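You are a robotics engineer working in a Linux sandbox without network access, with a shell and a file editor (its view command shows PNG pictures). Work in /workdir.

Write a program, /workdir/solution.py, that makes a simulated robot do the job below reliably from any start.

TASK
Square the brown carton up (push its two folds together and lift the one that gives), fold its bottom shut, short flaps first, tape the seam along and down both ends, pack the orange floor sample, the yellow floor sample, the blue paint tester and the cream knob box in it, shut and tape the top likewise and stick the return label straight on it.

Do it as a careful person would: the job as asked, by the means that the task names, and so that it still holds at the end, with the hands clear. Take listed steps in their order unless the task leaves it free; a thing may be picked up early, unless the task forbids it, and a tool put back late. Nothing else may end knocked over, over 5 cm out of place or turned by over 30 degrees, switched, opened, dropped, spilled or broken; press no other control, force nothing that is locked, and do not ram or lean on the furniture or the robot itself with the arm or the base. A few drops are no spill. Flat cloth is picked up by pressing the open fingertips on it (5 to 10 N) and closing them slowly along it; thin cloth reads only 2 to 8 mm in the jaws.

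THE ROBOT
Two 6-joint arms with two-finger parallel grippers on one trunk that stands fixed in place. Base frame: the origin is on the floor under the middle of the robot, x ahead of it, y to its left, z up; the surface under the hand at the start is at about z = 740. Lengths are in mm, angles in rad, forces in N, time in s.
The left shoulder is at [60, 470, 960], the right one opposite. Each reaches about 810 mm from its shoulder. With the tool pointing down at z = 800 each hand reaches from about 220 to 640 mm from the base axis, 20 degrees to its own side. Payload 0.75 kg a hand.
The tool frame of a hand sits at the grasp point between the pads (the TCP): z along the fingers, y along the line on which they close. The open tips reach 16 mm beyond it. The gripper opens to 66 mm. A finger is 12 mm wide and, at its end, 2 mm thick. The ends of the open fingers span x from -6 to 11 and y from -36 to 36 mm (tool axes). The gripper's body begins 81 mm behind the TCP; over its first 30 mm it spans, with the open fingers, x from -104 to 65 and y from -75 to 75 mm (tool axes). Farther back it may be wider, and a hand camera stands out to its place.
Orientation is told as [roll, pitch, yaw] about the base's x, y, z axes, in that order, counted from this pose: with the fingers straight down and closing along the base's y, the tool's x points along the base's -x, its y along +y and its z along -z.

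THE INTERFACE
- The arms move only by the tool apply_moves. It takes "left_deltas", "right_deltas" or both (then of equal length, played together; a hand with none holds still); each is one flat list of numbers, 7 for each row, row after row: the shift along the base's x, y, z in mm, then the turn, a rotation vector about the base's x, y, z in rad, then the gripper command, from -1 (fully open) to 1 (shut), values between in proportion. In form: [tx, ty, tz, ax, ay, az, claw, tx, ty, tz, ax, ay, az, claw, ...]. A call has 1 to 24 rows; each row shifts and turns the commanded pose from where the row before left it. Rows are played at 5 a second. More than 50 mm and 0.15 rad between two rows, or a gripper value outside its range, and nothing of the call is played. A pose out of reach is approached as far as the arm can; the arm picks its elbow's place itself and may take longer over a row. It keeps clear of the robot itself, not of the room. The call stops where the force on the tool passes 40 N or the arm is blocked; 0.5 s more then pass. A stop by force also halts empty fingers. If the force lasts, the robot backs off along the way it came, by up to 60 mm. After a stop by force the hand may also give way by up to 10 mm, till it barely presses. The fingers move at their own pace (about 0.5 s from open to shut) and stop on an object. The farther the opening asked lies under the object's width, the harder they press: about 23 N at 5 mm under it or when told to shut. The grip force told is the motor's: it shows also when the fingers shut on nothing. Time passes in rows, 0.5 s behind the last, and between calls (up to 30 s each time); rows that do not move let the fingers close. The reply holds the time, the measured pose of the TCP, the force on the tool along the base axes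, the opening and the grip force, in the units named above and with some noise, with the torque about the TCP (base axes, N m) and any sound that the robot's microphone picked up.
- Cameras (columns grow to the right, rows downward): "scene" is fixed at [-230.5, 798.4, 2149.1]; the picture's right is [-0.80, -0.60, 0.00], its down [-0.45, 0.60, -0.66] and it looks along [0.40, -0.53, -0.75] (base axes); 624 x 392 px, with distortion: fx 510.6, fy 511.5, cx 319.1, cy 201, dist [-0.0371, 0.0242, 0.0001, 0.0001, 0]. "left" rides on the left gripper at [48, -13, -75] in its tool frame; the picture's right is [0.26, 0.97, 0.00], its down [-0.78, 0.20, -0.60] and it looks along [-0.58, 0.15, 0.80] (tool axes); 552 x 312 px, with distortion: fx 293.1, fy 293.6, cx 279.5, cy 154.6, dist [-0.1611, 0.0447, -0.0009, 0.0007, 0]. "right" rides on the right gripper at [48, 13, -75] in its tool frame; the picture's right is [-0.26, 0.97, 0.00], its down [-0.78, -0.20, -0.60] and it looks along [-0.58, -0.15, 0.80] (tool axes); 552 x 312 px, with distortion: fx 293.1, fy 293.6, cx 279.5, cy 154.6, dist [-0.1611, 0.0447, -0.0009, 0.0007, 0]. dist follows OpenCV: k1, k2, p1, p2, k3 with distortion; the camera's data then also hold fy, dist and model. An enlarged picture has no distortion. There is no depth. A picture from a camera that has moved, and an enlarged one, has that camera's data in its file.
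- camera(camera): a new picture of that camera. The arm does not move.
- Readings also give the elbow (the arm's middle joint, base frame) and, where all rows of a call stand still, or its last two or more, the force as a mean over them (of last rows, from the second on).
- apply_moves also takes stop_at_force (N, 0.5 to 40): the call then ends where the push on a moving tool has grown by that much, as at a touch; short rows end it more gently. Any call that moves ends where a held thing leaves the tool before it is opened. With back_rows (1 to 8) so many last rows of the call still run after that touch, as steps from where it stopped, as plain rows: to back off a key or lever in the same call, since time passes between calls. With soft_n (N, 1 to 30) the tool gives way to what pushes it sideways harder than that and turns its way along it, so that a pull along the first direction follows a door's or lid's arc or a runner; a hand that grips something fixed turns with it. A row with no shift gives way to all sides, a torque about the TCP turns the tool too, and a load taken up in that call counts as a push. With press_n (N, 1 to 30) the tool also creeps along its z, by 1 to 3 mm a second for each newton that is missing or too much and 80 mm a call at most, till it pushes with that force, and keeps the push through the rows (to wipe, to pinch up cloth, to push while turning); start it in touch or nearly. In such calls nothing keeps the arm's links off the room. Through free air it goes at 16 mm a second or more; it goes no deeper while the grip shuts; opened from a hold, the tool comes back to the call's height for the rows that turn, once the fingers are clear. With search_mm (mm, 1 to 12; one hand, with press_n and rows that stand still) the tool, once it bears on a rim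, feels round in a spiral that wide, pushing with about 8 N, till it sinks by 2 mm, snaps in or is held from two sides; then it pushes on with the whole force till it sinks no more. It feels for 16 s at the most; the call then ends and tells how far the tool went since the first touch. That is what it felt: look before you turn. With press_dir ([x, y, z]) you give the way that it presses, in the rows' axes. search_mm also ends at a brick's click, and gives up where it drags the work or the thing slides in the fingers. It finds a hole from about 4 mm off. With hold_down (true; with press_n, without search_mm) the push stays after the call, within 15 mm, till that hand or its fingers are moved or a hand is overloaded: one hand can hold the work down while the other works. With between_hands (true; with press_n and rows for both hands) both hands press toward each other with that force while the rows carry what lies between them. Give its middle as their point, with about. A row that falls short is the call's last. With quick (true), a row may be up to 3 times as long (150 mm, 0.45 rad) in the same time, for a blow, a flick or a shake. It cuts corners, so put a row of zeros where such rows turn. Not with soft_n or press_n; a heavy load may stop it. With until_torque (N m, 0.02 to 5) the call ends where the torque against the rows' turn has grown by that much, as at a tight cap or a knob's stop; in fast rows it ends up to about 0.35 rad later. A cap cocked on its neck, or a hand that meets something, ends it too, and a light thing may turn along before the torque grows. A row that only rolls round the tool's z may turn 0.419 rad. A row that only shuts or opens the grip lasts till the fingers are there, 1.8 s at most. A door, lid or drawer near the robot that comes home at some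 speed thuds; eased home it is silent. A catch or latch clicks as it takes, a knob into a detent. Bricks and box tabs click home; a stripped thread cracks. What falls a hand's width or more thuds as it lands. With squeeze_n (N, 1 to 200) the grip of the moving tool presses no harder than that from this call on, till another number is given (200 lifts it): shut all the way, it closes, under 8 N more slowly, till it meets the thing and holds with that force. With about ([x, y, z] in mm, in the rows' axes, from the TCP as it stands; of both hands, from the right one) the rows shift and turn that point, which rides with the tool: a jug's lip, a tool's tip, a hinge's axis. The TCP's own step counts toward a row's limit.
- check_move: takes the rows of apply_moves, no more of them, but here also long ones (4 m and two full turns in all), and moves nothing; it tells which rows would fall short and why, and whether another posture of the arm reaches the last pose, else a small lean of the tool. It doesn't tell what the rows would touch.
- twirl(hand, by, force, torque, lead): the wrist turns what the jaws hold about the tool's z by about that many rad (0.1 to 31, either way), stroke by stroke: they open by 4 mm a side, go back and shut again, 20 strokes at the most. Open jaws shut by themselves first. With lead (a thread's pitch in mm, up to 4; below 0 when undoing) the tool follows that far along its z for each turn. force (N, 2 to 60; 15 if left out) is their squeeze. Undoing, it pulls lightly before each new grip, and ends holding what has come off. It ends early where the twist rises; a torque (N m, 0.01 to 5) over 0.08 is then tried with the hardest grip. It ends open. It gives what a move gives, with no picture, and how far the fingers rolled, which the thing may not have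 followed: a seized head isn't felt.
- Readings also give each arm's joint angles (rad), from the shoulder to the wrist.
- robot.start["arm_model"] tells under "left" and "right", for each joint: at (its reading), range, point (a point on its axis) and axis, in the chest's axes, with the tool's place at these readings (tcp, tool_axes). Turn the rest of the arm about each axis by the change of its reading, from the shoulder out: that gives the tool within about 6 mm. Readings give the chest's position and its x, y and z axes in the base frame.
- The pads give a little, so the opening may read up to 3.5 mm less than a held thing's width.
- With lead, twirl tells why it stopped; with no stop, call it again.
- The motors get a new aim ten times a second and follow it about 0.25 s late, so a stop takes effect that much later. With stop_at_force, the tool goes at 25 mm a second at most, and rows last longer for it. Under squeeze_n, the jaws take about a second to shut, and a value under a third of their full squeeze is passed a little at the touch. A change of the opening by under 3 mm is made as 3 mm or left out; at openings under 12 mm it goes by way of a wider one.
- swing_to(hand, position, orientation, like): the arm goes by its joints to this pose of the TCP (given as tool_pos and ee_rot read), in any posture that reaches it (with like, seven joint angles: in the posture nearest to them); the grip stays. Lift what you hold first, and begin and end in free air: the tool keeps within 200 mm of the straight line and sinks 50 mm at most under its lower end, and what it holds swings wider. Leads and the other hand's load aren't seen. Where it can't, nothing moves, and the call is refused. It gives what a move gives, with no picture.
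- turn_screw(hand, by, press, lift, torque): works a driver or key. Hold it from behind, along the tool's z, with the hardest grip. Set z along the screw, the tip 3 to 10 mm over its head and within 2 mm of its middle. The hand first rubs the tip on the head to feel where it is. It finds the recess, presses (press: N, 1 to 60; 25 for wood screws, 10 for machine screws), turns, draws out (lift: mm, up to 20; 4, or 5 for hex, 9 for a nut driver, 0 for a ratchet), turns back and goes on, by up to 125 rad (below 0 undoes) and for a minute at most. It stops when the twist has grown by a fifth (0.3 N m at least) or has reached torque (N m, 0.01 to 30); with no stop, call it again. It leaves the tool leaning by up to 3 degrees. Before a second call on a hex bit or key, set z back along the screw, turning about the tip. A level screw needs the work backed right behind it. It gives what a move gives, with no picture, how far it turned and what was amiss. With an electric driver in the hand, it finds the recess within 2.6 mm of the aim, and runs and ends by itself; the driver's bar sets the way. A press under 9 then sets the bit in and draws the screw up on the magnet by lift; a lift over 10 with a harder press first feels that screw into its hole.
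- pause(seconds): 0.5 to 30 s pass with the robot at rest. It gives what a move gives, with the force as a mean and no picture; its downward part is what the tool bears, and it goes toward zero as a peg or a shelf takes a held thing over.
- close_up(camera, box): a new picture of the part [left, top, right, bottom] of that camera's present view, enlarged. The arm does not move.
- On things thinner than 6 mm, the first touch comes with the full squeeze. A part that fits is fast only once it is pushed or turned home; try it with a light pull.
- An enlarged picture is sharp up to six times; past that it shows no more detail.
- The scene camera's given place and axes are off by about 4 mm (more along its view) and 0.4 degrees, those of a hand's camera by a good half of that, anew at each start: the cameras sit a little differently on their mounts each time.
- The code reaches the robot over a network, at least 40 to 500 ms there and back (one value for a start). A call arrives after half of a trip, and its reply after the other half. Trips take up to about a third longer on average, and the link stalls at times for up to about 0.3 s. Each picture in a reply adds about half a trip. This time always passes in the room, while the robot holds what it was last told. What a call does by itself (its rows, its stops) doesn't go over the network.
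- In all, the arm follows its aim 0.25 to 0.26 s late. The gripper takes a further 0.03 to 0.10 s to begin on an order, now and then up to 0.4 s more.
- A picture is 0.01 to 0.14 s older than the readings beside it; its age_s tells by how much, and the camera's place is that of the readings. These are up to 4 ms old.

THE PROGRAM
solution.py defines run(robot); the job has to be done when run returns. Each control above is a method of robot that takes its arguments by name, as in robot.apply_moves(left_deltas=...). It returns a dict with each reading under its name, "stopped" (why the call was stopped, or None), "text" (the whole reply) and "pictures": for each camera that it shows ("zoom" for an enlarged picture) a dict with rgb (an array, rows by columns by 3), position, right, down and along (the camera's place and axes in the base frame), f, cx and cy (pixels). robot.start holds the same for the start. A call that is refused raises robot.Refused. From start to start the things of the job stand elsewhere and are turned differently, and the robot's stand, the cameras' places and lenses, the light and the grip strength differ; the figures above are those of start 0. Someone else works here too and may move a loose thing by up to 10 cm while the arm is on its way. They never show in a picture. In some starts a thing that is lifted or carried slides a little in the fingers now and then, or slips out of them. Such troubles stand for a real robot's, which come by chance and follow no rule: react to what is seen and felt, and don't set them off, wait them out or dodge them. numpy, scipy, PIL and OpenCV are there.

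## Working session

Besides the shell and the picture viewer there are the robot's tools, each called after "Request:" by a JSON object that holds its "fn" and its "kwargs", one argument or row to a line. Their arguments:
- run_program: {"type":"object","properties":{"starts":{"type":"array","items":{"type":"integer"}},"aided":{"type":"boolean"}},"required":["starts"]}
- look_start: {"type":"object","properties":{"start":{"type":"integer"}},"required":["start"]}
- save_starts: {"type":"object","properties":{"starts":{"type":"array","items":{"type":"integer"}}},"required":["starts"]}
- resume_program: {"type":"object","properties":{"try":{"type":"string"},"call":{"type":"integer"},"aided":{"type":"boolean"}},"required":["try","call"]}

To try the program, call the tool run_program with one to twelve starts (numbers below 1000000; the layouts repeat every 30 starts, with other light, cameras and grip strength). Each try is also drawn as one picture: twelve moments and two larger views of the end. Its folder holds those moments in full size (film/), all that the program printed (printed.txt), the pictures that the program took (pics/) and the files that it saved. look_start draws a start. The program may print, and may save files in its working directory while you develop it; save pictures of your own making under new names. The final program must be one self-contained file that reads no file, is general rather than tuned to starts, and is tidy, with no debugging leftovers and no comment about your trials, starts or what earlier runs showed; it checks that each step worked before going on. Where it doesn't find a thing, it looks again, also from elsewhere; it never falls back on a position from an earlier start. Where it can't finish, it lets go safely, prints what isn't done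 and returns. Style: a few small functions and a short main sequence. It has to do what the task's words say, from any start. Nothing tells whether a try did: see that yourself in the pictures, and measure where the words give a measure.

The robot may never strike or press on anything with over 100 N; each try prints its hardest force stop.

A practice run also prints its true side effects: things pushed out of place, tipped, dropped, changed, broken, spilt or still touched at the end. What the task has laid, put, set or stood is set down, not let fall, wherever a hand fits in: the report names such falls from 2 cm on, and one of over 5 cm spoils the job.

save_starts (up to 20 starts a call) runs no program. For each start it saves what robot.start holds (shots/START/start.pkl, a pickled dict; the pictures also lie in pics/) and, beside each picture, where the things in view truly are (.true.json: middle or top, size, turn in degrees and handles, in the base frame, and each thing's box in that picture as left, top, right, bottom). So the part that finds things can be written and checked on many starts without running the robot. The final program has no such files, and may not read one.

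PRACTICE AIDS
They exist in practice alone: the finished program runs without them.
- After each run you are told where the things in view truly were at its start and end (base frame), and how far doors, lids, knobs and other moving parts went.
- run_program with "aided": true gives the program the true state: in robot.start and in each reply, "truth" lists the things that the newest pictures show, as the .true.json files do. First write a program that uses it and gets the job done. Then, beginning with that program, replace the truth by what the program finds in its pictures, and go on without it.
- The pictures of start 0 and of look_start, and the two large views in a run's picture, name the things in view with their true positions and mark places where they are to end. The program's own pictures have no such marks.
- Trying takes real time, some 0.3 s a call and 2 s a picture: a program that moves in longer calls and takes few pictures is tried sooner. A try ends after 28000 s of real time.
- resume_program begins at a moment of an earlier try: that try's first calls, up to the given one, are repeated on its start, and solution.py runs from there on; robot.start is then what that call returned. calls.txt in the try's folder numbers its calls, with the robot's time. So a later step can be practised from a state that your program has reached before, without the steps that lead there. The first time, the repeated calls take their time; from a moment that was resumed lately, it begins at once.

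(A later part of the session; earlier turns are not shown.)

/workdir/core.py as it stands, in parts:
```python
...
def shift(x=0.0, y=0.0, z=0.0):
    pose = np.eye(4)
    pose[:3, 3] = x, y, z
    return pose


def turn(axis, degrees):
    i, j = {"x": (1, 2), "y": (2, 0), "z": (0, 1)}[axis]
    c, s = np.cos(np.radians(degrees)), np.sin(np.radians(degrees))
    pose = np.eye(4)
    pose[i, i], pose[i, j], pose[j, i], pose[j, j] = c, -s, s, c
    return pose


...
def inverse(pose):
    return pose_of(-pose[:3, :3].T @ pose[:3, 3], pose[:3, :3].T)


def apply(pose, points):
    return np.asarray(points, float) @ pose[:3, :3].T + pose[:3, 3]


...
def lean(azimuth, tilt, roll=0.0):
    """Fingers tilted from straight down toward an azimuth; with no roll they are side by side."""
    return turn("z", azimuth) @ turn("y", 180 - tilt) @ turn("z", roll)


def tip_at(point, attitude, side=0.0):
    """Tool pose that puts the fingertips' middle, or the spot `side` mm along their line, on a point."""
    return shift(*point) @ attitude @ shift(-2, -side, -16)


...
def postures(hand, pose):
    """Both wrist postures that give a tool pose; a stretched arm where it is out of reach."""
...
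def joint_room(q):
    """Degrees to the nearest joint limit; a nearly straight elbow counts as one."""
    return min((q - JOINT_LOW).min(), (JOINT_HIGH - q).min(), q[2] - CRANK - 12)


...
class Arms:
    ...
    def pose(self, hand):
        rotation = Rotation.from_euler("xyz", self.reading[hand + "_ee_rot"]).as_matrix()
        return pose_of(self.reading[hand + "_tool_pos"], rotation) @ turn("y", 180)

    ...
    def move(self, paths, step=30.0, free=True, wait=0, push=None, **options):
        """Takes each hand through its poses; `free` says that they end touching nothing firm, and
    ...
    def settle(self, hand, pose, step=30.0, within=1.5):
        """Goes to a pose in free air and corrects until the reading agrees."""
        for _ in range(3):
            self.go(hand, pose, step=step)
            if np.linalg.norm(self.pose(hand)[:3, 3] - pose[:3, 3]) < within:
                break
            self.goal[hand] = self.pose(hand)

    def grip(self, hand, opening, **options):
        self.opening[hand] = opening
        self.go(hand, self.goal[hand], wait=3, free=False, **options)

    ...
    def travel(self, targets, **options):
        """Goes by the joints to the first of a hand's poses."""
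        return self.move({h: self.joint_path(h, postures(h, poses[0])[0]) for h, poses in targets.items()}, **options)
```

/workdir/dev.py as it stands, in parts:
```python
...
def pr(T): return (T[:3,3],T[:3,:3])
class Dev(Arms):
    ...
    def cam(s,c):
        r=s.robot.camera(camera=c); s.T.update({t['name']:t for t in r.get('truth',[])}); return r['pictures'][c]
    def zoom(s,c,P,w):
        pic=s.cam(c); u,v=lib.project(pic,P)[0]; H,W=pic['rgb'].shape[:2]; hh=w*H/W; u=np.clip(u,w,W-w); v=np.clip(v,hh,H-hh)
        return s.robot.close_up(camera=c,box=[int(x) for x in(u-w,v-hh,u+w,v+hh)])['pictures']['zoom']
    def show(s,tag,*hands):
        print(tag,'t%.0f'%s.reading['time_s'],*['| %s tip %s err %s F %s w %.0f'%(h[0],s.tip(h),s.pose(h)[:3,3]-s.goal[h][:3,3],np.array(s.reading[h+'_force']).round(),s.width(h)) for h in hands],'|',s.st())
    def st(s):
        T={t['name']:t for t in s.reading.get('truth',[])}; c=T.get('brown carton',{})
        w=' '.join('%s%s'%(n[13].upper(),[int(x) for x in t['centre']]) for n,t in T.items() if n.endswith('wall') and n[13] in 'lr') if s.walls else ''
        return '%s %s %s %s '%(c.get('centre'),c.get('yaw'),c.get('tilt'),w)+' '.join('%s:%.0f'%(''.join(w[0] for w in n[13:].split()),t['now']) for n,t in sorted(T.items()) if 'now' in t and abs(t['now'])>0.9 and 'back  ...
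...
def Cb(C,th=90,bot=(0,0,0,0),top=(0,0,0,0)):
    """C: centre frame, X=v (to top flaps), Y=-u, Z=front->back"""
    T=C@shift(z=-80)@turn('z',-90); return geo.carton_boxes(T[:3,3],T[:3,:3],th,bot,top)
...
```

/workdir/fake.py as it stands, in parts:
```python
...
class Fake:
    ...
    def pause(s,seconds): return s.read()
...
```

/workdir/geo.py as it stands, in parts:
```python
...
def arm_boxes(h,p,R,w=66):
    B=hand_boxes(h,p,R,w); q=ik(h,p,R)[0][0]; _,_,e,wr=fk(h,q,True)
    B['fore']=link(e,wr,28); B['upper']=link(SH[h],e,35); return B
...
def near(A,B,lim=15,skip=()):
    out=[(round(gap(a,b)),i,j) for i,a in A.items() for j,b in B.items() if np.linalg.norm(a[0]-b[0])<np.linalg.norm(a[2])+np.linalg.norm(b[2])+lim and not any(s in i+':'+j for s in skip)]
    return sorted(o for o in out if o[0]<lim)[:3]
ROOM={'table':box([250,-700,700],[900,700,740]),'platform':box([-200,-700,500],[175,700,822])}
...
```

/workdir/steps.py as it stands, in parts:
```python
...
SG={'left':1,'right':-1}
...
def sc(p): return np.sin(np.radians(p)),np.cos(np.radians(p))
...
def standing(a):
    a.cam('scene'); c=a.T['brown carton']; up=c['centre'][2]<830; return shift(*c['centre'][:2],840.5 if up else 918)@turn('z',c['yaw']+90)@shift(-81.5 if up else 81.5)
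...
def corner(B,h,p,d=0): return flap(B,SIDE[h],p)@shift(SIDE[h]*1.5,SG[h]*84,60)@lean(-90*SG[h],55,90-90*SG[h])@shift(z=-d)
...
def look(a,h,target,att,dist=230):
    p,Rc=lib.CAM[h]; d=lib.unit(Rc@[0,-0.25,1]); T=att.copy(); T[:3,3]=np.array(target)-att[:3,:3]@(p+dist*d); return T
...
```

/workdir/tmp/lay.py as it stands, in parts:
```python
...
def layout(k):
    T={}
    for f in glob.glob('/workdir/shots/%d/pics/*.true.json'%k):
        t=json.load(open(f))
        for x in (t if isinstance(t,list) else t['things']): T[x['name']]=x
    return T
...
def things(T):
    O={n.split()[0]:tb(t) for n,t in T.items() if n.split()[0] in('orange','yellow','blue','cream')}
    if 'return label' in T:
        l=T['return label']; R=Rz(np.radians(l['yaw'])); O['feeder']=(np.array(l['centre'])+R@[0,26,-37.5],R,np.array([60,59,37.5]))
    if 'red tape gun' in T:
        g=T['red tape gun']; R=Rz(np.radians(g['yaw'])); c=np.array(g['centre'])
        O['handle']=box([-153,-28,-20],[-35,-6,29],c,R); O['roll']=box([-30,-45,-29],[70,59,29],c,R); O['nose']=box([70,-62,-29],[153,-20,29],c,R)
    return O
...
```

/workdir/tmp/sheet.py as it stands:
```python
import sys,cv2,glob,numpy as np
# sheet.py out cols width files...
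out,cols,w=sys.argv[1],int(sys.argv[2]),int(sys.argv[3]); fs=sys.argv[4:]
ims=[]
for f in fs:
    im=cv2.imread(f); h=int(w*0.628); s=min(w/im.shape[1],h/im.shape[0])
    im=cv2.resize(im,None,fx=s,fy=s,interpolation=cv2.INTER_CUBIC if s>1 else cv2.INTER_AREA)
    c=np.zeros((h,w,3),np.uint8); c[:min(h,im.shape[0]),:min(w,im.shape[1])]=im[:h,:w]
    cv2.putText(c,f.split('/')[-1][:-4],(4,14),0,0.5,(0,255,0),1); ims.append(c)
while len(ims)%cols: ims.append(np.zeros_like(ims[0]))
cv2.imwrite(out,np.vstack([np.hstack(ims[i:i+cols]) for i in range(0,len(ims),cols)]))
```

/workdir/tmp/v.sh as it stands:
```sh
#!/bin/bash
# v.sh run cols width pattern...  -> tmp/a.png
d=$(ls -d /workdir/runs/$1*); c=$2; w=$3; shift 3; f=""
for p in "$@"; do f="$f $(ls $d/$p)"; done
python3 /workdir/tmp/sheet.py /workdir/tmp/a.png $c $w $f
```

Request:
{"fn": "resume_program", "kwargs": {
  "try": "064_start20",
  "call": 211,
  "aided": true
}}

```text
start 20: the program ran to its end; ended at 802 s after 43 calls; force stops 0; side effects: none; picture: runs/065_start20/film.png
truly, at the start (base frame, mm): brown carton middle [428.0, 70.0, 742.0], turned -90.0 degrees; orange floor sample middle [304.0, 298.0, 750.0], turned 29.0 degrees; brown carton inside top [383.0, 70.0, 823.0], turned -90.0 degrees; yellow floor sample middle [416.0, 275.0, 750.0], turned -92.0 degrees; blue paint tester middle [637.0, 248.0, 760.0], turned 18.0 degrees; cream knob box middle [484.0, 366.0, 759.0], turned -83.0 degrees; return label middle [648.0, -200.0, 815.0], turned -90.0 degrees; brown carton back bottom flap middle [337.0, -90.0, 751.0], turned to 0.0 degrees (shut 90.0, open 0.0); brown carton front bottom flap middle [337.0, 70.0, 742.0], turned to 0.0 degrees (shut 90.0,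 open 0.0); brown carton back wall middle [428.0, -90.0, 751.0], turned to 178.0 degrees (shut 90.0, open 0.0); brown carton left bottom flap middle [341.0, 100.0, 748.0], turned to 0.0 degrees (shut 90.0, open 0.0); brown carton left wall middle [428.0, 100.0, 748.0], turned to 2.0 degrees (shut 90.0, open 0.0); brown carton left top flap middle [515.0, 100.0, 748.0], turned to 0.0 degrees (shut 90.0, open 0.0); brown carton back top flap middle [519.0, -90.0, 751.0], turned to 0.0 degrees (shut 90.0, open 0.0); brown carton front top flap middle [519.0, 70.0, 742.0], turned to 0.0 degrees (shut 90.0, open 0.0); red tape gun middle [452.0, -318.0, 769.0], turned 5.0 degrees
truly, at the end (base frame, mm): brown carton middle [458.0, -26.0, 792.0], turned -92.0 degrees; orange floor sample middle [304.0, 298.0, 750.0], turned 29.0 degrees; yellow floor sample middle [416.0, 275.0, 750.0], turned -92.0 degrees; blue paint tester middle [637.0, 248.0, 760.0], turned 18.0 degrees; cream knob box middle [484.0, 366.0, 759.0], turned -83.0 degrees; return label middle [648.0, -200.0, 815.0], turned -90.0 degrees; brown carton front top flap middle [458.0, -26.0, 884.0], turned to 0.1 degrees (shut 90.0, open 0.0); brown carton left top flap middle [379.0, 46.0, 848.0], turned to 77.8 degrees (shut 90.0, open 0.0); brown carton back top flap middle [295.0, -26.0, 884.0], turned to 0.8 degrees (shut 90.0, open 0.0); brown carton right top flap middle [372.0, -98.0, 846.0], turned to 80.5 degrees (shut 90.0, open 0.0); brown carton left wall middle [379.0, 86.0, 792.0], turned to 88.0 degrees (shut 90.0, open 0.0); brown carton right wall middle [372.0, -138.0, 792.0], turned to 88.0 degrees (shut 90.0, open 0.0); brown carton left bottom flap middle [379.0, 45.0, 745.0], turned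 to 89.7 degrees (shut 90.0, open 0.0); brown carton back wall middle [294.0, -26.0, 792.0], turned to 92.0 degrees (shut 90.0, open 0.0); brown carton front bottom flap middle [417.0, -24.0, 742.0], turned to 90.0 degrees (shut 90.0, open 0.0); brown carton back bottom flap middle [335.0, -27.0, 742.0], turned to 90.0 degrees (shut 90.0, open 0.0)
truly, parts that move: brown carton back bottom flap turns from 90 (shut) to 0 (open) degrees: 0 at the start, 0 to 90.4 on the way, 90 at the end; brown carton front bottom flap turns from 90 (shut) to 0 (open) degrees: 0 at the start, 0 to 90.4 on the way, 90 at the end; brown carton back wall turns from 90 (shut) to 0 (open) degrees: 178 at the start, 92 to 178 on the way, 92 at the end; brown carton left bottom flap turns from 90 (shut) to 0 (open) degrees: 0 at the start, 0 to 93.4 on the way, 89.7 at the end; brown carton left wall turns from 90 (shut) to 0 (open) degrees: 2 at the start, 2 to 88.1 on the way, 88 at the end; brown carton left top flap turns from 90 (shut) to 0 (open) degrees: 0 at the start, -13.5 to 129.4 on the way, 77.8 at the end; brown carton back top flap turns from 90 (shut) to 0 (open) degrees: 0 at the start, 0 to 1.1 on the way, 0.8 at the end; brown carton front top flap turns from 90 (shut) to 0 (open) degrees: 0 at the start, 0 to 0.2 on the way, 0.1 at the end
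 792.0] -92.0 90  btf:1 lbf:90 lw:88 rbf:90 rtf:-2 rw:88
40 t402 | l tip [408.7  85.5 859.4] err [ 7.1  4.6 -0.1] F [-4.  7.  4.] w 66 | r tip [ 400.2 -143.5  859.2] err [ 6.2 -6.2 -0.3] F [-3. -7.  4.] w 65 | [481.0, -28.0, 792.0] -92.0 90  btf:1 fbf:90 lbf:90 ltf:32 lw:88 rbf:90 rtf:32 rw:88
90 t404 | l tip [397.5  70.5 828.7] err [5.7 2.4 0.7] F [0. 1. 5.] w 66 | r tip [ 390.7 -126.9  828. ] err [ 5.6 -3.1 -0. ] F [-2. -2.  7.] w 66 | [475.0, -27.0, 792.0] -92.0 90  btf:1 fbf:90 lbf:90 ltf:83 lw:88 rbf:90 rtf:86 rw:88
128 t406 | l tip [388.8  81.9 805.6] err [ 2.3  0.9 -1.6] F [-0. -4.  3.] w 66 | r tip [ 381.9 -137.5  807.4] err [ 3.  -1.3  0.2] F [1. 5. 4.] w 66 | [469.0, -26.0, 792.0] -92.0 90  bbf:90 fbf:90 lbf:90 ltf:125 lw:88 rbf:90 rtf:125 rw:88
held t409 | l tip [387.8  84.  803.8] err [ 1.4  2.8 -3.3] F [-2. -2.  2.] w 66 | r tip [ 381.4 -138.1  806.6] err [ 2.5 -1.8 -0.6] F [2. 5. 3.] w 66 | [468.0, -26.0, 792.0] -92.0 90  bbf:90 btf:1 fbf:90 lbf:90 ltf:129 lw:88 rbf:90 rtf:127 rw:88
free 2 t412 | l tip [400.3  74.7 846.7] err [ 2.   1.9 -5. ] F [ 6. -4. -3.] w 66 | r tip [ 392.1 -131.7  847.3] err [ 1.  -2.8 -4.4] F [ 6.  3. -3.] w 66 | [470.0, -27.0, 792.0] -92.0 90  btf:1 fbf:90 lbf:90 ltf:73 lw:88 rbf:90 rtf:72 rw:88
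later t432 | [470.0, -27.0, 792.0] -92.0 90  btf:1 fbf:90 lbf:90 ltf:73 lw:88 rbf:90 rtf:72 rw:88
held t496 | l tip [388.4  86.2 807.5] err [2.  5.1 0.4] F [-1. -0.  5.] w 66 | r tip [ 381.1 -141.8  806.5] err [ 2.2 -5.4 -0.6] F [0. 0. 5.] w 66 | [463.0, -26.0, 792.0] -92.0 90  bbf:90 fbf:90 lbf:90 ltf:127 lw:88 rbf:90 rtf:131 rw:88
free 60 t499 | l tip [398.   71.8 853.5] err [-0.3 -0.8  1.7] F [ 5. -5. -3.] w 66 | r tip [ 391.2 -127.8  853.1] err [-0.   1.   1.3] F [ 5.  4. -3.] w 66 | [464.0, -26.0, 792.0] -92.0 90  btf:1 fbf:90 lbf:90 ltf:76 lw:88 rbf:90 rtf:79 rw:88
later t519 | [464.0, -26.0, 792.0] -92.0 90  btf:1 fbf:90 lbf:90 ltf:76 lw:88 rbf:90 rtf:79 rw:88
held t766 | l tip [388.8  86.8 806.2] err [ 2.4  5.6 -0.9] F [ 0. -2.  4.] w 66 | r tip [ 381.1 -142.1  805.5] err [ 2.2 -5.7 -1.6] F [1. 1. 4.] w 66 | [457.0, -26.0, 792.0] -92.0 90  bbf:90 fbf:90 lbf:90 ltf:129 lw:88 rbf:90 rtf:133 rw:88
free 240 t769 | l tip [399.9  71.9 851.6] err [ 1.6 -0.7 -0.2] F [ 5. -5. -2.] w 66 | r tip [ 391.8 -128.9  851.1] err [ 0.5 -0.1 -0.6] F [ 5.  3. -3.] w 66 | [458.0, -26.0, 792.0] -92.0 90  fbf:90 lbf:90 ltf:78 lw:88 rbf:90 rtf:80 rw:88
later t789 | [458.0, -26.0, 792.0] -92.0 90  fbf:90 lbf:90 ltf:78 lw:88 rbf:90 rtf:80 rw:88
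```

```bash
cd /workdir; ls runs/065*/pics | tail -20 | tr '\n' ' '; tmp/v.sh 065 3 520 'pics/2[5-9]*right.png' 'pics/2[5-9]*zoom.png'
```

```text
300_scene.json 300_scene.png 306_right.json 306_right.png 307_scene.json 307_scene.png 308_zoom.json 308_zoom.png 310_right.json 310_right.png 311_scene.json 311_scene.png 312_zoom.json 312_zoom.png 314_right.json 314_right.png 315_scene.json 315_scene.png 316_zoom.json 316_zoom.png ls: cannot access '/workdir/runs/065_start20/pics/2[5-9]*right.png': No such file or directory
ls: cannot access '/workdir/runs/065_start20/pics/2[5-9]*zoom.png': No such file or directory
Traceback (most recent call last):
  File "/workdir/tmp/sheet.py", line 11, in <module>
    cv2.imwrite(out,np.vstack([np.hstack(ims[i:i+cols]) for i in range(0,len(ims),cols)]))
                    ~~~~~~~~~^^^^^^^^^^^^^^^^^^^^^^^^^^^^^^^^^^^^^^^^^^^^^^^^^^^^^^^^^^^^
ValueError: need at least one array to concatenate
```

View /workdir/tmp/a.png

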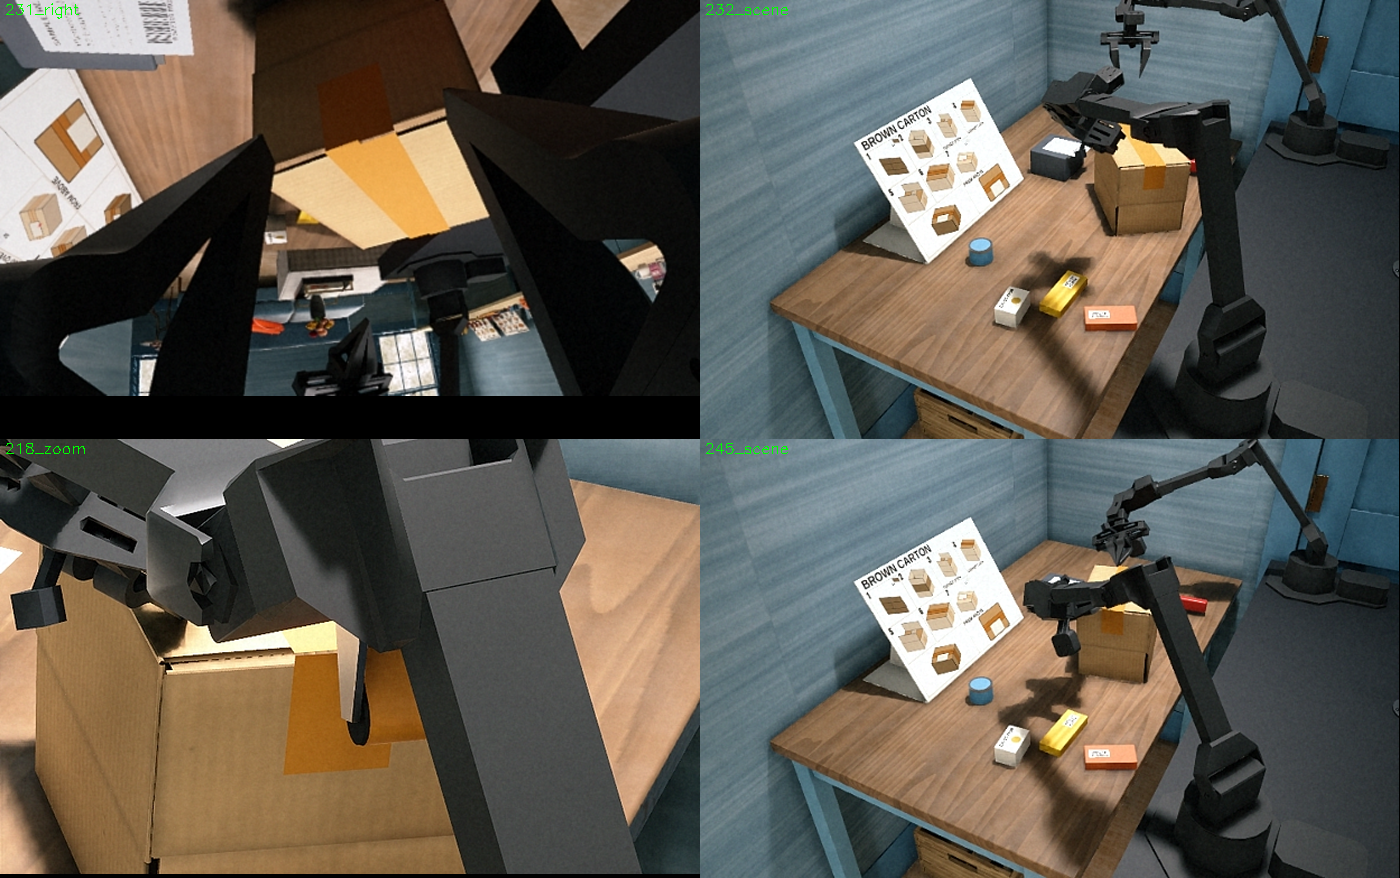

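```bash
cd /workdir; tmp/v.sh 065 2 520 'pics/306_right.png' 'pics/314_right.png' 'pics/308_zoom.png' 'pics/316_zoom.png'
```

```text
(no output)
```

View /workdir/tmp/a.png

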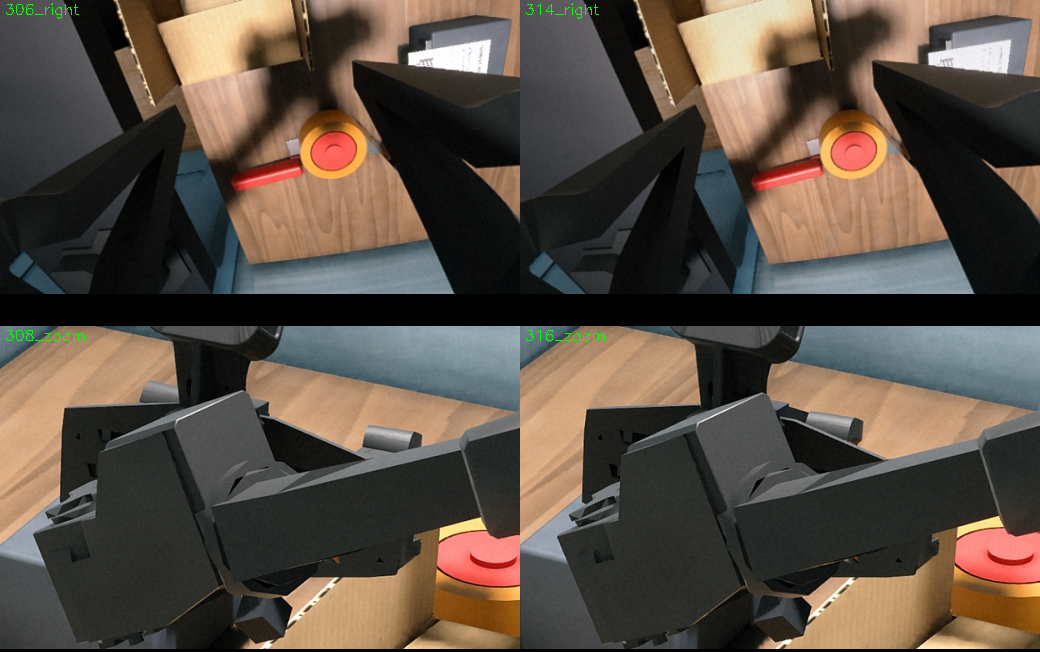

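```bash
cd /workdir; cat > solution.py <<'E'
import sys
sys.path.insert(0,'/workdir')
from steps import *
def run(robot):
    a=Dev(robot); L,R=HANDS
    B=standing(a); print(B[:3,3]); a.opening={h:50 for h in HANDS}
    a.move({h:[shift(z=60)@a.goal[h]] for h in HANDS})
    a.travel({h:[corner(B,h,0,80)] for h in HANDS})
    for _ in range(2): a.move({h:[corner(B,h,0)] for h in HANDS},step=15)
    a.opening={h:0 for h in HANDS}; a.move({h:[a.goal[h]] for h in HANDS},wait=3,free=False); a.show('pinch',*HANDS)
    for p in (10,20,30,40,50):
        a.move({h:[corner(B,h,p)] for h in HANDS},step=4,free=False); a.cam('scene'); a.show(p,*HANDS); print(a.reading['left_torque'],a.reading['right_torque'],a.st())
    a.zoom('scene',B[:3,3],50)
E
cat > tmp/f.py <<'E'
import sys; sys.path.insert(0,'/workdir')
from fake import *
import solution, steps
B=shift(377,-26,840.5)@turn('z',-2)
q={'left':postures('left',tip_at([400,100,925],lean(-90,35,-90)))[0],'right':postures('right',tip_at([400,-165,925],lean(90,35,90)))[0]}
f=Fake(q,truth=[{'name':'red tape gun'}])
solution.standing=lambda a:B
Dev.zoom=lambda *a:None
r=Fake.read
Fake.read=lambda s:{**r(s),'left_torque':0,'right_torque':0}
solution.run(f)
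E
python3 tmp/f.py | grep call; tail -22 runs/065*/calls.txt | head -12
```

```text
233 644.2 s pause
234 674.7 s pause
235 705.3 s pause
236 735.9 s pause
237 766.4 s pause
238 766.5 s camera
239 768.9 s apply_moves
240 789.4 s pause
241 790.6 s apply_moves
242 796.0 s apply_moves
243 797.4 s apply_moves
244 797.4 s camera
```

Request:
{"fn": "resume_program", "kwargs": {
  "try": "065_start20",
  "call": 241,
  "aided": true
}}

```text
start 20: the program ran to its end; ended at 808 s after 18 calls; force stops 0; side effects: sample carton back top is still touched; sample carton front top is still touched; picture: runs/066_start20/film.png
truly, at the start (base frame, mm): brown carton middle [428.0, 70.0, 742.0], turned -90.0 degrees; orange floor sample middle [304.0, 298.0, 750.0], turned 29.0 degrees; brown carton inside top [383.0, 70.0, 823.0], turned -90.0 degrees; yellow floor sample middle [416.0, 275.0, 750.0], turned -92.0 degrees; blue paint tester middle [637.0, 248.0, 760.0], turned 18.0 degrees; cream knob box middle [484.0, 366.0, 759.0], turned -83.0 degrees; return label middle [648.0, -200.0, 815.0], turned -90.0 degrees; brown carton back bottom flap middle [337.0, -90.0, 751.0], turned to 0.0 degrees (shut 90.0, open 0.0); brown carton front bottom flap middle [337.0, 70.0, 742.0], turned to 0.0 degrees (shut 90.0, open 0.0); brown carton back wall middle [428.0, -90.0, 751.0], turned to 178.0 degrees (shut 90.0, open 0.0); brown carton left bottom flap middle [341.0, 100.0, 748.0], turned to 0.0 degrees (shut 90.0, open 0.0); brown carton left wall middle [428.0, 100.0, 748.0], turned to 2.0 degrees (shut 90.0, open 0.0); brown carton left top flap middle [515.0, 100.0, 748.0], turned to 0.0 degrees (shut 90.0, open 0.0); brown carton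 back top flap middle [519.0, -90.0, 751.0], turned to 0.0 degrees (shut 90.0, open 0.0); brown carton front top flap middle [519.0, 70.0, 742.0], turned to 0.0 degrees (shut 90.0, open 0.0); red tape gun middle [452.0, -318.0, 769.0], turned 5.0 degrees
truly, at the end (base frame, mm): brown carton middle [471.0, -57.0, 792.0], turned -106.0 degrees; orange floor sample middle [304.0, 298.0, 750.0], turned 29.0 degrees; yellow floor sample middle [416.0, 275.0, 750.0], turned -92.0 degrees; blue paint tester middle [637.0, 248.0, 760.0], turned 18.0 degrees; cream knob box middle [484.0, 366.0, 759.0], turned -83.0 degrees; return label middle [648.0, -200.0, 815.0], turned -90.0 degrees; brown carton front top flap middle [461.0, -54.0, 882.0], turned to 14.8 degrees (shut 90.0, open 0.0); brown carton left top flap middle [412.0, 34.0, 846.0], turned to 79.9 degrees (shut 90.0, open 0.0); brown carton right top flap middle [372.0, -103.0, 845.0], turned to 81.9 degrees (shut 90.0, open 0.0); brown carton back top flap middle [325.0, -16.0, 882.0], turned to 17.6 degrees (shut 90.0, open 0.0); brown carton left wall middle [423.0, 73.0, 792.0], turned to 89.6 degrees (shut 90.0, open 0.0); brown carton right wall middle [361.0, -142.0, 792.0], turned to 89.6 degrees (shut 90.0, open 0.0); brown carton back wall middle [313.0, -12.0, 792.0], turned to 90.3 degrees (shut 90.0, open 0.0); brown carton left bottom flap middle [412.0, 34.0, 745.0], turned to 89.7 degrees (shut 90.0, open 0.0); brown carton right bottom flap middle [372.0, -103.0, 745.0], turned to 89.7 degrees (shut 90.0, open 0.0); brown carton front bottom flap middle [432.0, -46.0, 742.0], turned to 90.0 degrees (shut 90.0, open 0.0)
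truly, parts that move: brown carton back bottom flap turns from 90 (shut) to 0 (open) degrees: 0 at the start, 0 to 0 on the way, 0 at the end; brown carton front bottom flap turns from 90 (shut) to 0 (open) degrees: 0 at the start, 0 to 90.3 on the way, 90 at the end; brown carton back wall turns from 90 (shut) to 0 (open) degrees: 178 at the start, 90.3 to 178 on the way, 90.3 at the end; brown carton left bottom flap turns from 90 (shut) to 0 (open) degrees: 0 at the start, 0 to 90 on the way, 89.7 at the end; brown carton left wall turns from 90 (shut) to 0 (open) degrees: 2 at the start, 2 to 89.6 on the way, 89.6 at the end; brown carton left top flap turns from 90 (shut) to 0 (open) degrees: 0 at the start, -0.4 to 129.4 on the way, 79.9 at the end; brown carton back top flap turns from 90 (shut) to 0 (open) degrees: 0 at the start, 0 to 17.6 on the way, 17.6 at the end; brown carton front top flap turns from 90 (shut) to 0 (open) degrees: 0 at the start, 0 to 14.8 on the way, 14.8 at the end
[376.5 -23.2 840.5]
pinch t801 | l tip [297.1  49.7 892.7] err [-0.4 -2.  -0.4] F [-0.  1. -0.] w 2 | r tip [457.1 -94.9 896.6] err [1.5 0.8 0.1] F [-3. -2.  1.] w 2 | [460.0, -27.0, 792.0] -92.0 90  btf:1 fbf:90 ftf:1 lbf:90 ltf:78 lw:88 rbf:90 rtf:80 rw:88
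10 t802 | l tip [303.3  49.7 891.8] err [-2.9 -1.8 -0.8] F [-5.  3.  2.] w 2 | r tip [450.  -98.8 895.9] err [ 3.4 -3.4 -0.1] F [ 8.  2. -2.] w 2 | [459.0, -31.0, 792.0] -93.0 90  btf:8 fbf:90 ftf:6 lbf:90 ltf:78 lw:89 rbf:90 rtf:81 rw:89
[-0.01, -0.38, 0.1] [0.31, 0.34, 0.0] [459.0, -31.0, 792.0] -93.0 90  btf:8 fbf:90 ftf:6 lbf:90 ltf:78 lw:89 rbf:90 rtf:81 rw:89
20 t804 | l tip [309.9  49.5 890.1] err [-4.6 -1.7 -0.5] F [-6.  5.  3.] w 3 | r tip [ 445.2 -102.   894.9] err [ 7.3 -6.9  1. ] F [ 8.  2. -0.] w 3 | [459.0, -34.0, 792.0] -94.0 90  btf:15 fbf:90 ftf:12 lbf:90 ltf:78 lw:90 rbf:90 rtf:81 rw:90
[0.26, -0.57, 0.02] [-0.06, 0.69, 0.08] [459.0, -34.0, 792.0] -94.0 90  btf:15 fbf:90 ftf:12 lbf:90 ltf:78 lw:90 rbf:90 rtf:81 rw:90
30 t805 | l tip [323.1  52.  889.7] err [0.5 1.1 2.6] F [-7.  9.  6.] w 5 | r tip [ 444.1 -110.   894.2] err [ 14.3 -15.1   3.9] F [ 8. -3.  2.] w 6 | [464.0, -44.0, 792.0] -98.0 90  btf:16 fbf:90 ftf:12 lbf:90 ltf:79 lw:90 rbf:90 rtf:81 rw:90
[0.41, -0.98, 0.19] [-0.44, 1.13, 0.47] [464.0, -44.0, 792.0] -98.0 90  btf:16 fbf:90 ftf:12 lbf:90 ltf:79 lw:90 rbf:90 rtf:81 rw:90
40 t806 | l tip [334.7  53.2 889.3] err [4.8 2.7 6.9] F [-9. 11. 12.] w 9 | r tip [ 444.  -114.8  893.7] err [ 21.6 -20.    8.3] F [ 5. -8. 10.] w 10 | [468.0, -51.0, 792.0] -103.0 90  btf:16 fbf:90 ftf:13 lbf:90 ltf:79 lw:90 rbf:90 rtf:81 rw:90
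[0.41, -1.46, 0.37] [-0.34, 1.44, 0.54] [468.0, -51.0, 792.0] -103.0 90  btf:16 fbf:90 ftf:13 lbf:90 ltf:79 lw:90 rbf:90 rtf:81 rw:90
50 t807 | l tip [343.9  53.  889.2] err [ 7.6  2.9 12.6] F [-10.  12.  15.] w 13 | r tip [ 443.  -117.9  893.8] err [ 27.  -23.3  14.4] F [ 7. -7. 14.] w 15 | [471.0, -57.0, 792.0] -106.0 90  btf:17 fbf:90 ftf:15 lbf:90 ltf:80 lw:90 rbf:90 rtf:82 rw:90
[0.4, -1.59, 0.44] [-0.15, 1.71, 0.7] [471.0, -57.0, 792.0] -106.0 90  btf:17 fbf:90 ftf:15 lbf:90 ltf:80 lw:90 rbf:90 rtf:82 rw:90
```

```bash
cd /workdir
cat > tmp/k.py <<'E'
import sys; sys.path.insert(0,'/workdir'); sys.path.insert(0,'/workdir/tmp')
from steps import *
from lay import layout,things
N=('orange floor sample','yellow floor sample','blue paint tester','cream knob box')
for k in range(30):
    T=layout(k); out=[]
    for n in N:
        if n not in T: out.append('?'); continue
        t=T[n]; O={a:b for a,b in things(T).items() if a!=n.split()[0]}; z=746 if 'sample' in n else 760
        C=[]
        for h in HANDS:
            for az0 in (range(0,360,15) if 'blue' in n else (t['yaw'],t['yaw']+180)):
                for d in ((0,) if 'blue' in n else (0,-12,12)):
                    for al in(20,10,0,30,40,50):
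                        for sg in (0,-8,8):
                            C.append((abs(al-15)/10+abs(d)/6+abs(sg)/4,h,az0+d,d,al,sg))
        for c,h,az,d,al,sg in sorted(C):
            P=tip_at([*t['centre'][:2],z+33*abs(np.sin(np.radians(sg)))],turn('z',az)@turn('x',sg)@lean(0,al))
            if joint_room(postures(h,P)[0])<6: continue
            g=geo.near(geo.arm_boxes(h,*pr(P),62),{**O,'platform':geo.ROOM['platform']},5)
            if g: continue
            out.append('%s:%s d%d a%d s%d'%(n[0],h[0],d,al,sg)); break
        else: out.append(n[0]+':NONE')
    print(k,' | '.join(out))
E
python3 tmp/k.py
```

```text
0 o:l d0 a10 s0 | y:l d0 a10 s0 | b:r d0 a30 s0 | c:l d12 a30 s8
1 o:l d0 a10 s0 | y:l d0 a10 s0 | b:NONE | c:l d0 a20 s0
2 o:l d0 a10 s0 | y:NONE | b:l d0 a20 s0 | c:l d0 a10 s0
3 o:l d0 a10 s0 | y:l d0 a10 s0 | b:r d0 a50 s0 | c:NONE
4 o:l d0 a10 s0 | y:l d0 a10 s0 | b:l d0 a40 s0 | c:l d0 a10 s-8
5 o:l d0 a10 s0 | y:l d0 a10 s0 | b:l d0 a20 s0 | c:NONE
6 o:l d0 a10 s0 | y:l d0 a10 s0 | b:l d0 a10 s0 | c:r d0 a30 s0
7 o:l d0 a10 s0 | y:l d-12 a30 s-8 | ? | c:r d0 a20 s0
8 o:l d0 a20 s-8 | y:l d0 a10 s0 | b:r d0 a30 s0 | c:NONE
9 o:l d0 a10 s0 | y:l d0 a10 s0 | b:l d0 a10 s0 | c:l d0 a10 s0
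10 o:l d0 a10 s0 | y:l d0 a10 s0 | b:r d0 a50 s8 | c:l d0 a20 s8
11 o:l d0 a10 s0 | y:l d0 a10 s0 | b:r d0 a30 s0 | c:r d0 a10 s0
12 o:l d0 a10 s0 | y:l d0 a10 s0 | b:l d0 a10 s0 | c:NONE
13 o:NONE | y:l d0 a10 s0 | b:l d0 a10 s0 | c:l d0 a10 s0
14 o:l d0 a10 s0 | y:l d0 a20 s0 | b:l d0 a10 s0 | c:NONE
15 o:l d0 a10 s0 | y:l d0 a10 s0 | b:l d0 a10 s0 | c:NONE
16 o:l d0 a10 s0 | y:l d0 a10 s0 | b:l d0 a10 s0 | c:l d12 a30 s8
17 o:l d0 a10 s0 | y:l d0 a10 s0 | b:l d0 a30 s0 | c:l d0 a10 s0
18 o:l d0 a10 s0 | y:l d0 a10 s0 | b:l d0 a10 s0 | c:r d0 a30 s0
19 o:l d0 a10 s0 | y:l d0 a10 s0 | b:l d0 a10 s0 | c:l d0 a10 s0
20 o:l d0 a10 s0 | y:l d0 a10 s0 | b:l d0 a20 s0 | c:l d0 a10 s0
21 o:l d0 a10 s0 | y:l d0 a10 s0 | b:l d0 a10 s0 | c:NONE
22 o:l d0 a10 s0 | y:l d0 a10 s0 | b:l d0 a10 s0 | c:l d0 a30 s-8
23 o:l d0 a10 s0 | y:l d12 a30 s8 | b:l d0 a10 s0 | c:l d0 a10 s0
24 o:l d0 a10 s0 | y:l d0 a10 s0 | b:l d0 a10 s0 | c:l d0 a50 s8
25 o:l d0 a10 s0 | y:l d0 a10 s0 | b:l d0 a10 s0 | c:l d0 a20 s0
26 o:l d0 a10 s0 | y:l d0 a10 s0 | b:l d0 a10 s0 | c:l d0 a30 s-8
27 o:l d0 a10 s0 | y:l d0 a40 s-8 | b:l d0 a10 s0 | c:l d0 a10 s0
28 o:l d0 a10 s0 | y:l d0 a10 s0 | b:l d0 a20 s0 | c:l d0 a20 s0
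29 o:l d0 a10 s0 | y:l d0 a10 s0 | b:l d0 a10 s0 | c:l d0 a30 s0
```

```bash
cd /workdir; cat > tmp/k.py <<'E'
import sys; sys.path.insert(0,'/workdir'); sys.path.insert(0,'/workdir/tmp')
from steps import *
from lay import layout,things
N=('orange floor sample','yellow floor sample','blue paint tester','cream knob box')
def room(q): return min(joint_room(q+[0,-3,0,0,0,0]),99)
for k in range(30):
    T=layout(k); out=[]
    for n in N:
        if n not in T: out.append('?'); continue
        t=T[n]; O={a:b for a,b in things(T).items() if a!=n.split()[0]}; flat='sample' in n
        C=[]
        for h in HANDS:
            for az0 in (range(0,360,15) if 'blue' in n else (t['yaw'],t['yaw']+180)):
                for d in ((0,) if 'blue' in n else (0,-10,10,-20,20)):
                    for al in(20,10,0,30,40,50):
                        for sg in ((0,-8,8) if flat else (0,-8,8,-16,16,-24,24)):
                          for e in ((0,15,30) if flat else (0,) if 'blue' in n else (0,15)):
                            C.append((abs(al-15)/10+abs(d)/6+abs(sg)/(4 if flat else 8)+e/15,h,az0,d,al,sg,e))
        for c,h,az,d,al,sg,e in sorted(C):
            z=744+33*abs(np.sin(np.radians(sg))) if flat else 740+t['size'][2]-15-25*abs(np.sin(np.radians(sg)))*0.7
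            P=tip_at([*(t['centre'][:2]-e*np.array(sc(az)[::-1])),z],turn('z',az+d)@turn('x',sg)@lean(0,al))
            if room(postures(h,P)[0])<6: continue
            g=geo.near(geo.arm_boxes(h,*pr(P),62),{**O,'platform':geo.ROOM['platform']},5)
            if g: continue
            if c>0.6: out.append('%s:%s d%d a%d s%d e%d'%(n[0],h[0],d,al,sg,e))
            break
        else: out.append(n[0]+':NONE')
    print(k,' | '.join(out))
E
python3 tmp/k.py
```

```text
0 c:l d0 a10 s16 e0
1 b:r d0 a50 s0 e0
2 y:NONE
3 b:r d0 a40 s0 e0 | c:l d0 a10 s24 e0
4 b:l d0 a40 s0 e0 | c:l d0 a10 s-8 e0
5 c:l d0 a40 s0 e15
6 c:r d0 a20 s0 e15
7 y:l d0 a20 s-8 e15 | ?
8 o:l d0 a20 s0 e15 | b:r d0 a30 s0 e0 | c:NONE
9 
10 b:r d0 a40 s0 e0 | c:l d0 a10 s8 e0
11 b:r d0 a30 s0 e0
12 c:l d20 a20 s24 e0
13 o:l d-20 a30 s-8 e15
14 y:l d0 a10 s0 e15 | c:l d10 a30 s24 e15
15 c:l d0 a10 s24 e0
16 c:l d0 a20 s16 e0
17 b:l d0 a30 s0 e0
18 c:r d0 a20 s0 e15
19 
20 
21 c:l d0 a30 s-16 e15
22 c:l d0 a20 s-8 e0
23 y:l d0 a20 s8 e15
24 c:l d0 a30 s8 e15
25 
26 c:l d0 a20 s-16 e0
27 y:l d-10 a20 s0 e0
28 
29 
```

```bash
cd /workdir; cat >> steps.py <<'E'
SIZE={'orange floor sample':(100,50,20),'yellow floor sample':(120,48,20),'blue paint tester':(54,54,41),'cream knob box':(70,45,38)}
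def pick(a,h,name,squeeze=10):
    t=a.T[name]; l,w,hh=SIZE[name]; I=shift(*t['centre'][:2],740)@turn('z',t['yaw'])
    C=[tip_at(apply(I,[0,0,max(hh-16,4)]),lean(az,al)) for al in(12,20,28) for az in (range(-90,91,30) if l==w else (t['yaw'],t['yaw']+180))]
    P=max(C,key=lambda P:min(joint_room(postures(h,P)[0]),12)); a.opening[h]=66
    a.travel({h:[shift(z=210)@P]}); a.settle(h,shift(z=45)@P); a.settle(h,P,step=10); a.grip(h,0,squeeze_n=squeeze); a.show('got '+name,h)
    held=inverse(a.pose(h))@I; a.go(h,shift(z=240)@P); a.reading=a.robot.pause(seconds=1); a.show('up',h)
    return held
def stow(a,h,B,name,held,tilts,floor=0):
    l,w,hh=SIZE[name]; corners=apply(held,[[x*l/2,y*w/2,0] for x in(-1,1) for y in(-1,1)]); mid=apply(held,[0,0,0]); s=np.sign(tilts[0])
    def at(x,tilt,z=None,clear=0):
        A=turn('y',-tilt)@lean(-90,12); rail=apply(A,[-5,0,-93])
        return B@shift(x-rail[0],-apply(A,mid)[1],83.5+z-rail[2] if z is not None else -94+floor+clear-apply(A,corners)[:,2].min())@A
    way=[at(x*s,20*s,z) for z,x in((170,-35),(85,-35),(55,10),(32,10),(5,-7),(-22,-7))]; end=[at(0,t,clear=6) for t in tilts]
    way=[p for p in way if p[2,3]>end[0][2,3]+5]
    a.travel({h:way[:1]}); a.settle(h,way[0]); a.go(h,*way[1:4],step=12,free=False); a.show('entering',h); a.go(h,*way[4:],*end,step=8,free=False); a.show('in',h)
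    a.cam('scene'); print(a.T[name]['centre'])
    a.grip(h,w+8); a.go(h,shift(z=30)@end[-1],step=8,free=False); a.go(h,at(0,tilts[-1]*0.7,60),at(0,0,150),step=15); a.show('out',h); a.cam(h)
    for n in SIZE:
        if n in a.T and abs(a.T[n]['centre'][1]-B[1,3])<110: print('  ',n,apply(inverse(B),a.T[n]['centre']),a.T[n]['yaw'],a.T[n]['tilt'])
E
cat > solution.py <<'E'
import sys
sys.path.insert(0,'/workdir')
from steps import *
def run(robot):
    a=Dev(robot); L,R=HANDS
    a.move({h:[shift(-40,SG[h]*30,60)@a.goal[h]@turn('y',-15)] for h in HANDS}); a.travel({R:[shift(350,-330,1050)@lean(0,0)],L:[shift(350,200,1050)@lean(0,0)]})
    for name,tilts,floor in(('orange floor sample',(25,),0),('yellow floor sample',(-10,3),0),('cream knob box',(-23,),0),('blue paint tester',(10,),20)):
        B=standing(a); held=pick(a,L,name); stow(a,L,B,name,held,tilts,floor)
    a.travel({L:[look(a,L,apply(B,[0,0,-50]),lean(-90,-20),260)]}); a.cam(L)
E
cat > tmp/f.py <<'E'
import sys; sys.path.insert(0,'/workdir'); sys.path.insert(0,'/workdir/tmp')
from fake import *
import solution, steps
from lay import layout
B=shift(397,-31,840.5)@turn('z',-2)
q={'left':postures('left',tip_at([417,91,925],lean(0,-25)))[0],'right':postures('right',tip_at([422,-165,925],lean(0,-25)))[0]}
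f=Fake(q,truth=list(layout(20).values()))
solution.standing=lambda a:B
Dev.zoom=lambda *a:None
f.things=lambda:{k:v for k,v in Cb(B@shift(z=-47)@turn('y',-90),90,(90,)*4).items()} if f.n>2 else {}
solution.run(f)
E
python3 tmp/f.py | grep -v '^\['
```

```text
got orange floor sample | up | entering |    call 13 {'left-room': (-5, 'rail', 'back_t')}
in | [304.0, 298.0, 750.0]
   call 14 {'left-room': (3, 'rail', 'back')}
   call 15 {'left-room': (3, 'f+1_2', 'front')}
   call 16 {'left-room': (2, 'f+1_2', 'front_t'), 'left': (-7, '[-53.  55.  16.  -8.  99.  36.]')}
out |    call 17 {'left': (-12, '[-51.  57.  11.  -8. 102.  39.]')}
got yellow floor sample | up |    call 24 {'left': (-8, '[-49.  57.  15. -25. 112.  33.]')}
   call 25 {'left': (-12, '[-48.  58.  11. -25. 113.  32.]')}
   call 26 {'left': (-12, '[-48.  58.  11. -25. 113.  32.]')}
   call 27 {'left': (-12, '[-48.  58.  11. -25. 113.  32.]')}
   call 28 {'left': (-12, '[-48.  59.  11. -24. 112.  33.]')}
entering |    call 29 {'left': (-1, '[-50.  65.  30. -22.  90.  41.]'), 'left-room': (-6, 'rail', 'front_t')}
in | [416.0, 275.0, 750.0]
   call 30 {'left-room': (4, 'rail', 'back_t')}
   call 31 {'left-room': (3, 'rail', 'front_t')}
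   call 32 {'left-room': (3, 'rail', 'front_t'), 'left': (-9, '[-53.  56.  14.  -8. 100.  37.]')}
out |    call 33 {'left': (-12, '[-52.  56.  11.  -8. 102.  38.]')}
got cream knob box | up |    call 40 {'left': (-12, '[-49.  59.  11. -26. 113.  32.]')}
   call 41 {'left': (-12, '[-48.  58.  11. -25. 113.  32.]')}
   call 42 {'left': (-12, '[-48.  58.  11. -25. 113.  32.]')}
   call 43 {'left': (-12, '[-48.  58.  11. -25. 113.  32.]')}
   call 44 {'left': (-12, '[-48.  59.  11. -24. 112.  33.]')}
entering |    call 45 {'left': (-2, '[-50.  66.  32. -24.  87.  42.]'), 'left-room': (-6, 'rail', 'front_t')}
in | [484.0, 366.0, 759.0]
   call 46 {'left': (-2, '[-51.  66.  34. -25.  87.  42.]'), 'left-room': (2, 'rail', 'back_t')}
   call 47 {'left': (-1, '[-51.  65.  33. -25.  88.  41.]'), 'left-room': (4, 'rail', 'back_t')}
   call 48 {'left': (-10, '[-54.  56.  14.  -7. 100.  37.]'), 'left-room': (4, 'rail', 'front_t')}
out |    call 49 {'left': (-12, '[-52.  58.  11.  -8. 101.  35.]')}
got blue paint tester | up | entering |    call 59 {'left-room': (0, 'rail', 'back_t')}
in | [637.0, 248.0, 760.0]
   call 60 {'left-room': (1, 'rail', 'front_t')}
   call 61 {'left-room': (3, 'rail', 'front_t')}
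   call 62 {'left': (-7, '[-54.  55.  16.  -8.  99.  36.]')}
out |    call 63 {'left': (-12, '[-55.  58.  11.  -6. 103.  36.]')}
```

```bash
cd /workdir; sed -n '194,204p' runs/064*/calls.txt; sed -i "s/    a.move({h:\[shift(-40/    stand_up(a,lying(a,True),shift(385,40,793.5))\n    a.move({h:[shift(-40/" solution.py; sed -i 's/B=shift(397,-31,840.5)/B=shift(385,42,840.5)/; s/solution.run(f)/solution.lying=lambda a,f:shift(467,-40,823)\nsolution.run(f)/; s/f.n>2 /f.n>11 /; s/lean(0,-25)/lean(0,10)/g' tmp/f.py; python3 tmp/f.py | grep "'left':\|'right':\|LR"
```

```text
194 363.4 s apply_moves
195 363.4 s camera
196 366.2 s apply_moves
197 366.2 s camera
198 367.2 s apply_moves
199 370.2 s apply_moves
200 370.3 s camera
201 375.8 s apply_moves
202 376.6 s apply_moves
203 379.0 s apply_moves
204 379.7 s apply_moves
out | got yellow floor sample | up |    call 33 {'left': (3, '[-45.  50.  26. -24. 110.  38.]')}
   call 34 {'left': (3, '[-44.  49.  26. -24. 110.  38.]')}
out | got cream knob box | up |    call 47 {'left': (2, '[-44.  50.  26. -25. 110.  38.]')}
   call 48 {'left': (3, '[-44.  49.  26. -24. 110.  38.]')}
out |    call 70 {'left': (-6, '[-58.  58.  17.  11. 120.  38.]')}
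```

```bash
cd /workdir; sed -i "s/lean(-90,-20),260/lean(-90,-5),260/" solution.py
```

```text
(no output)
```

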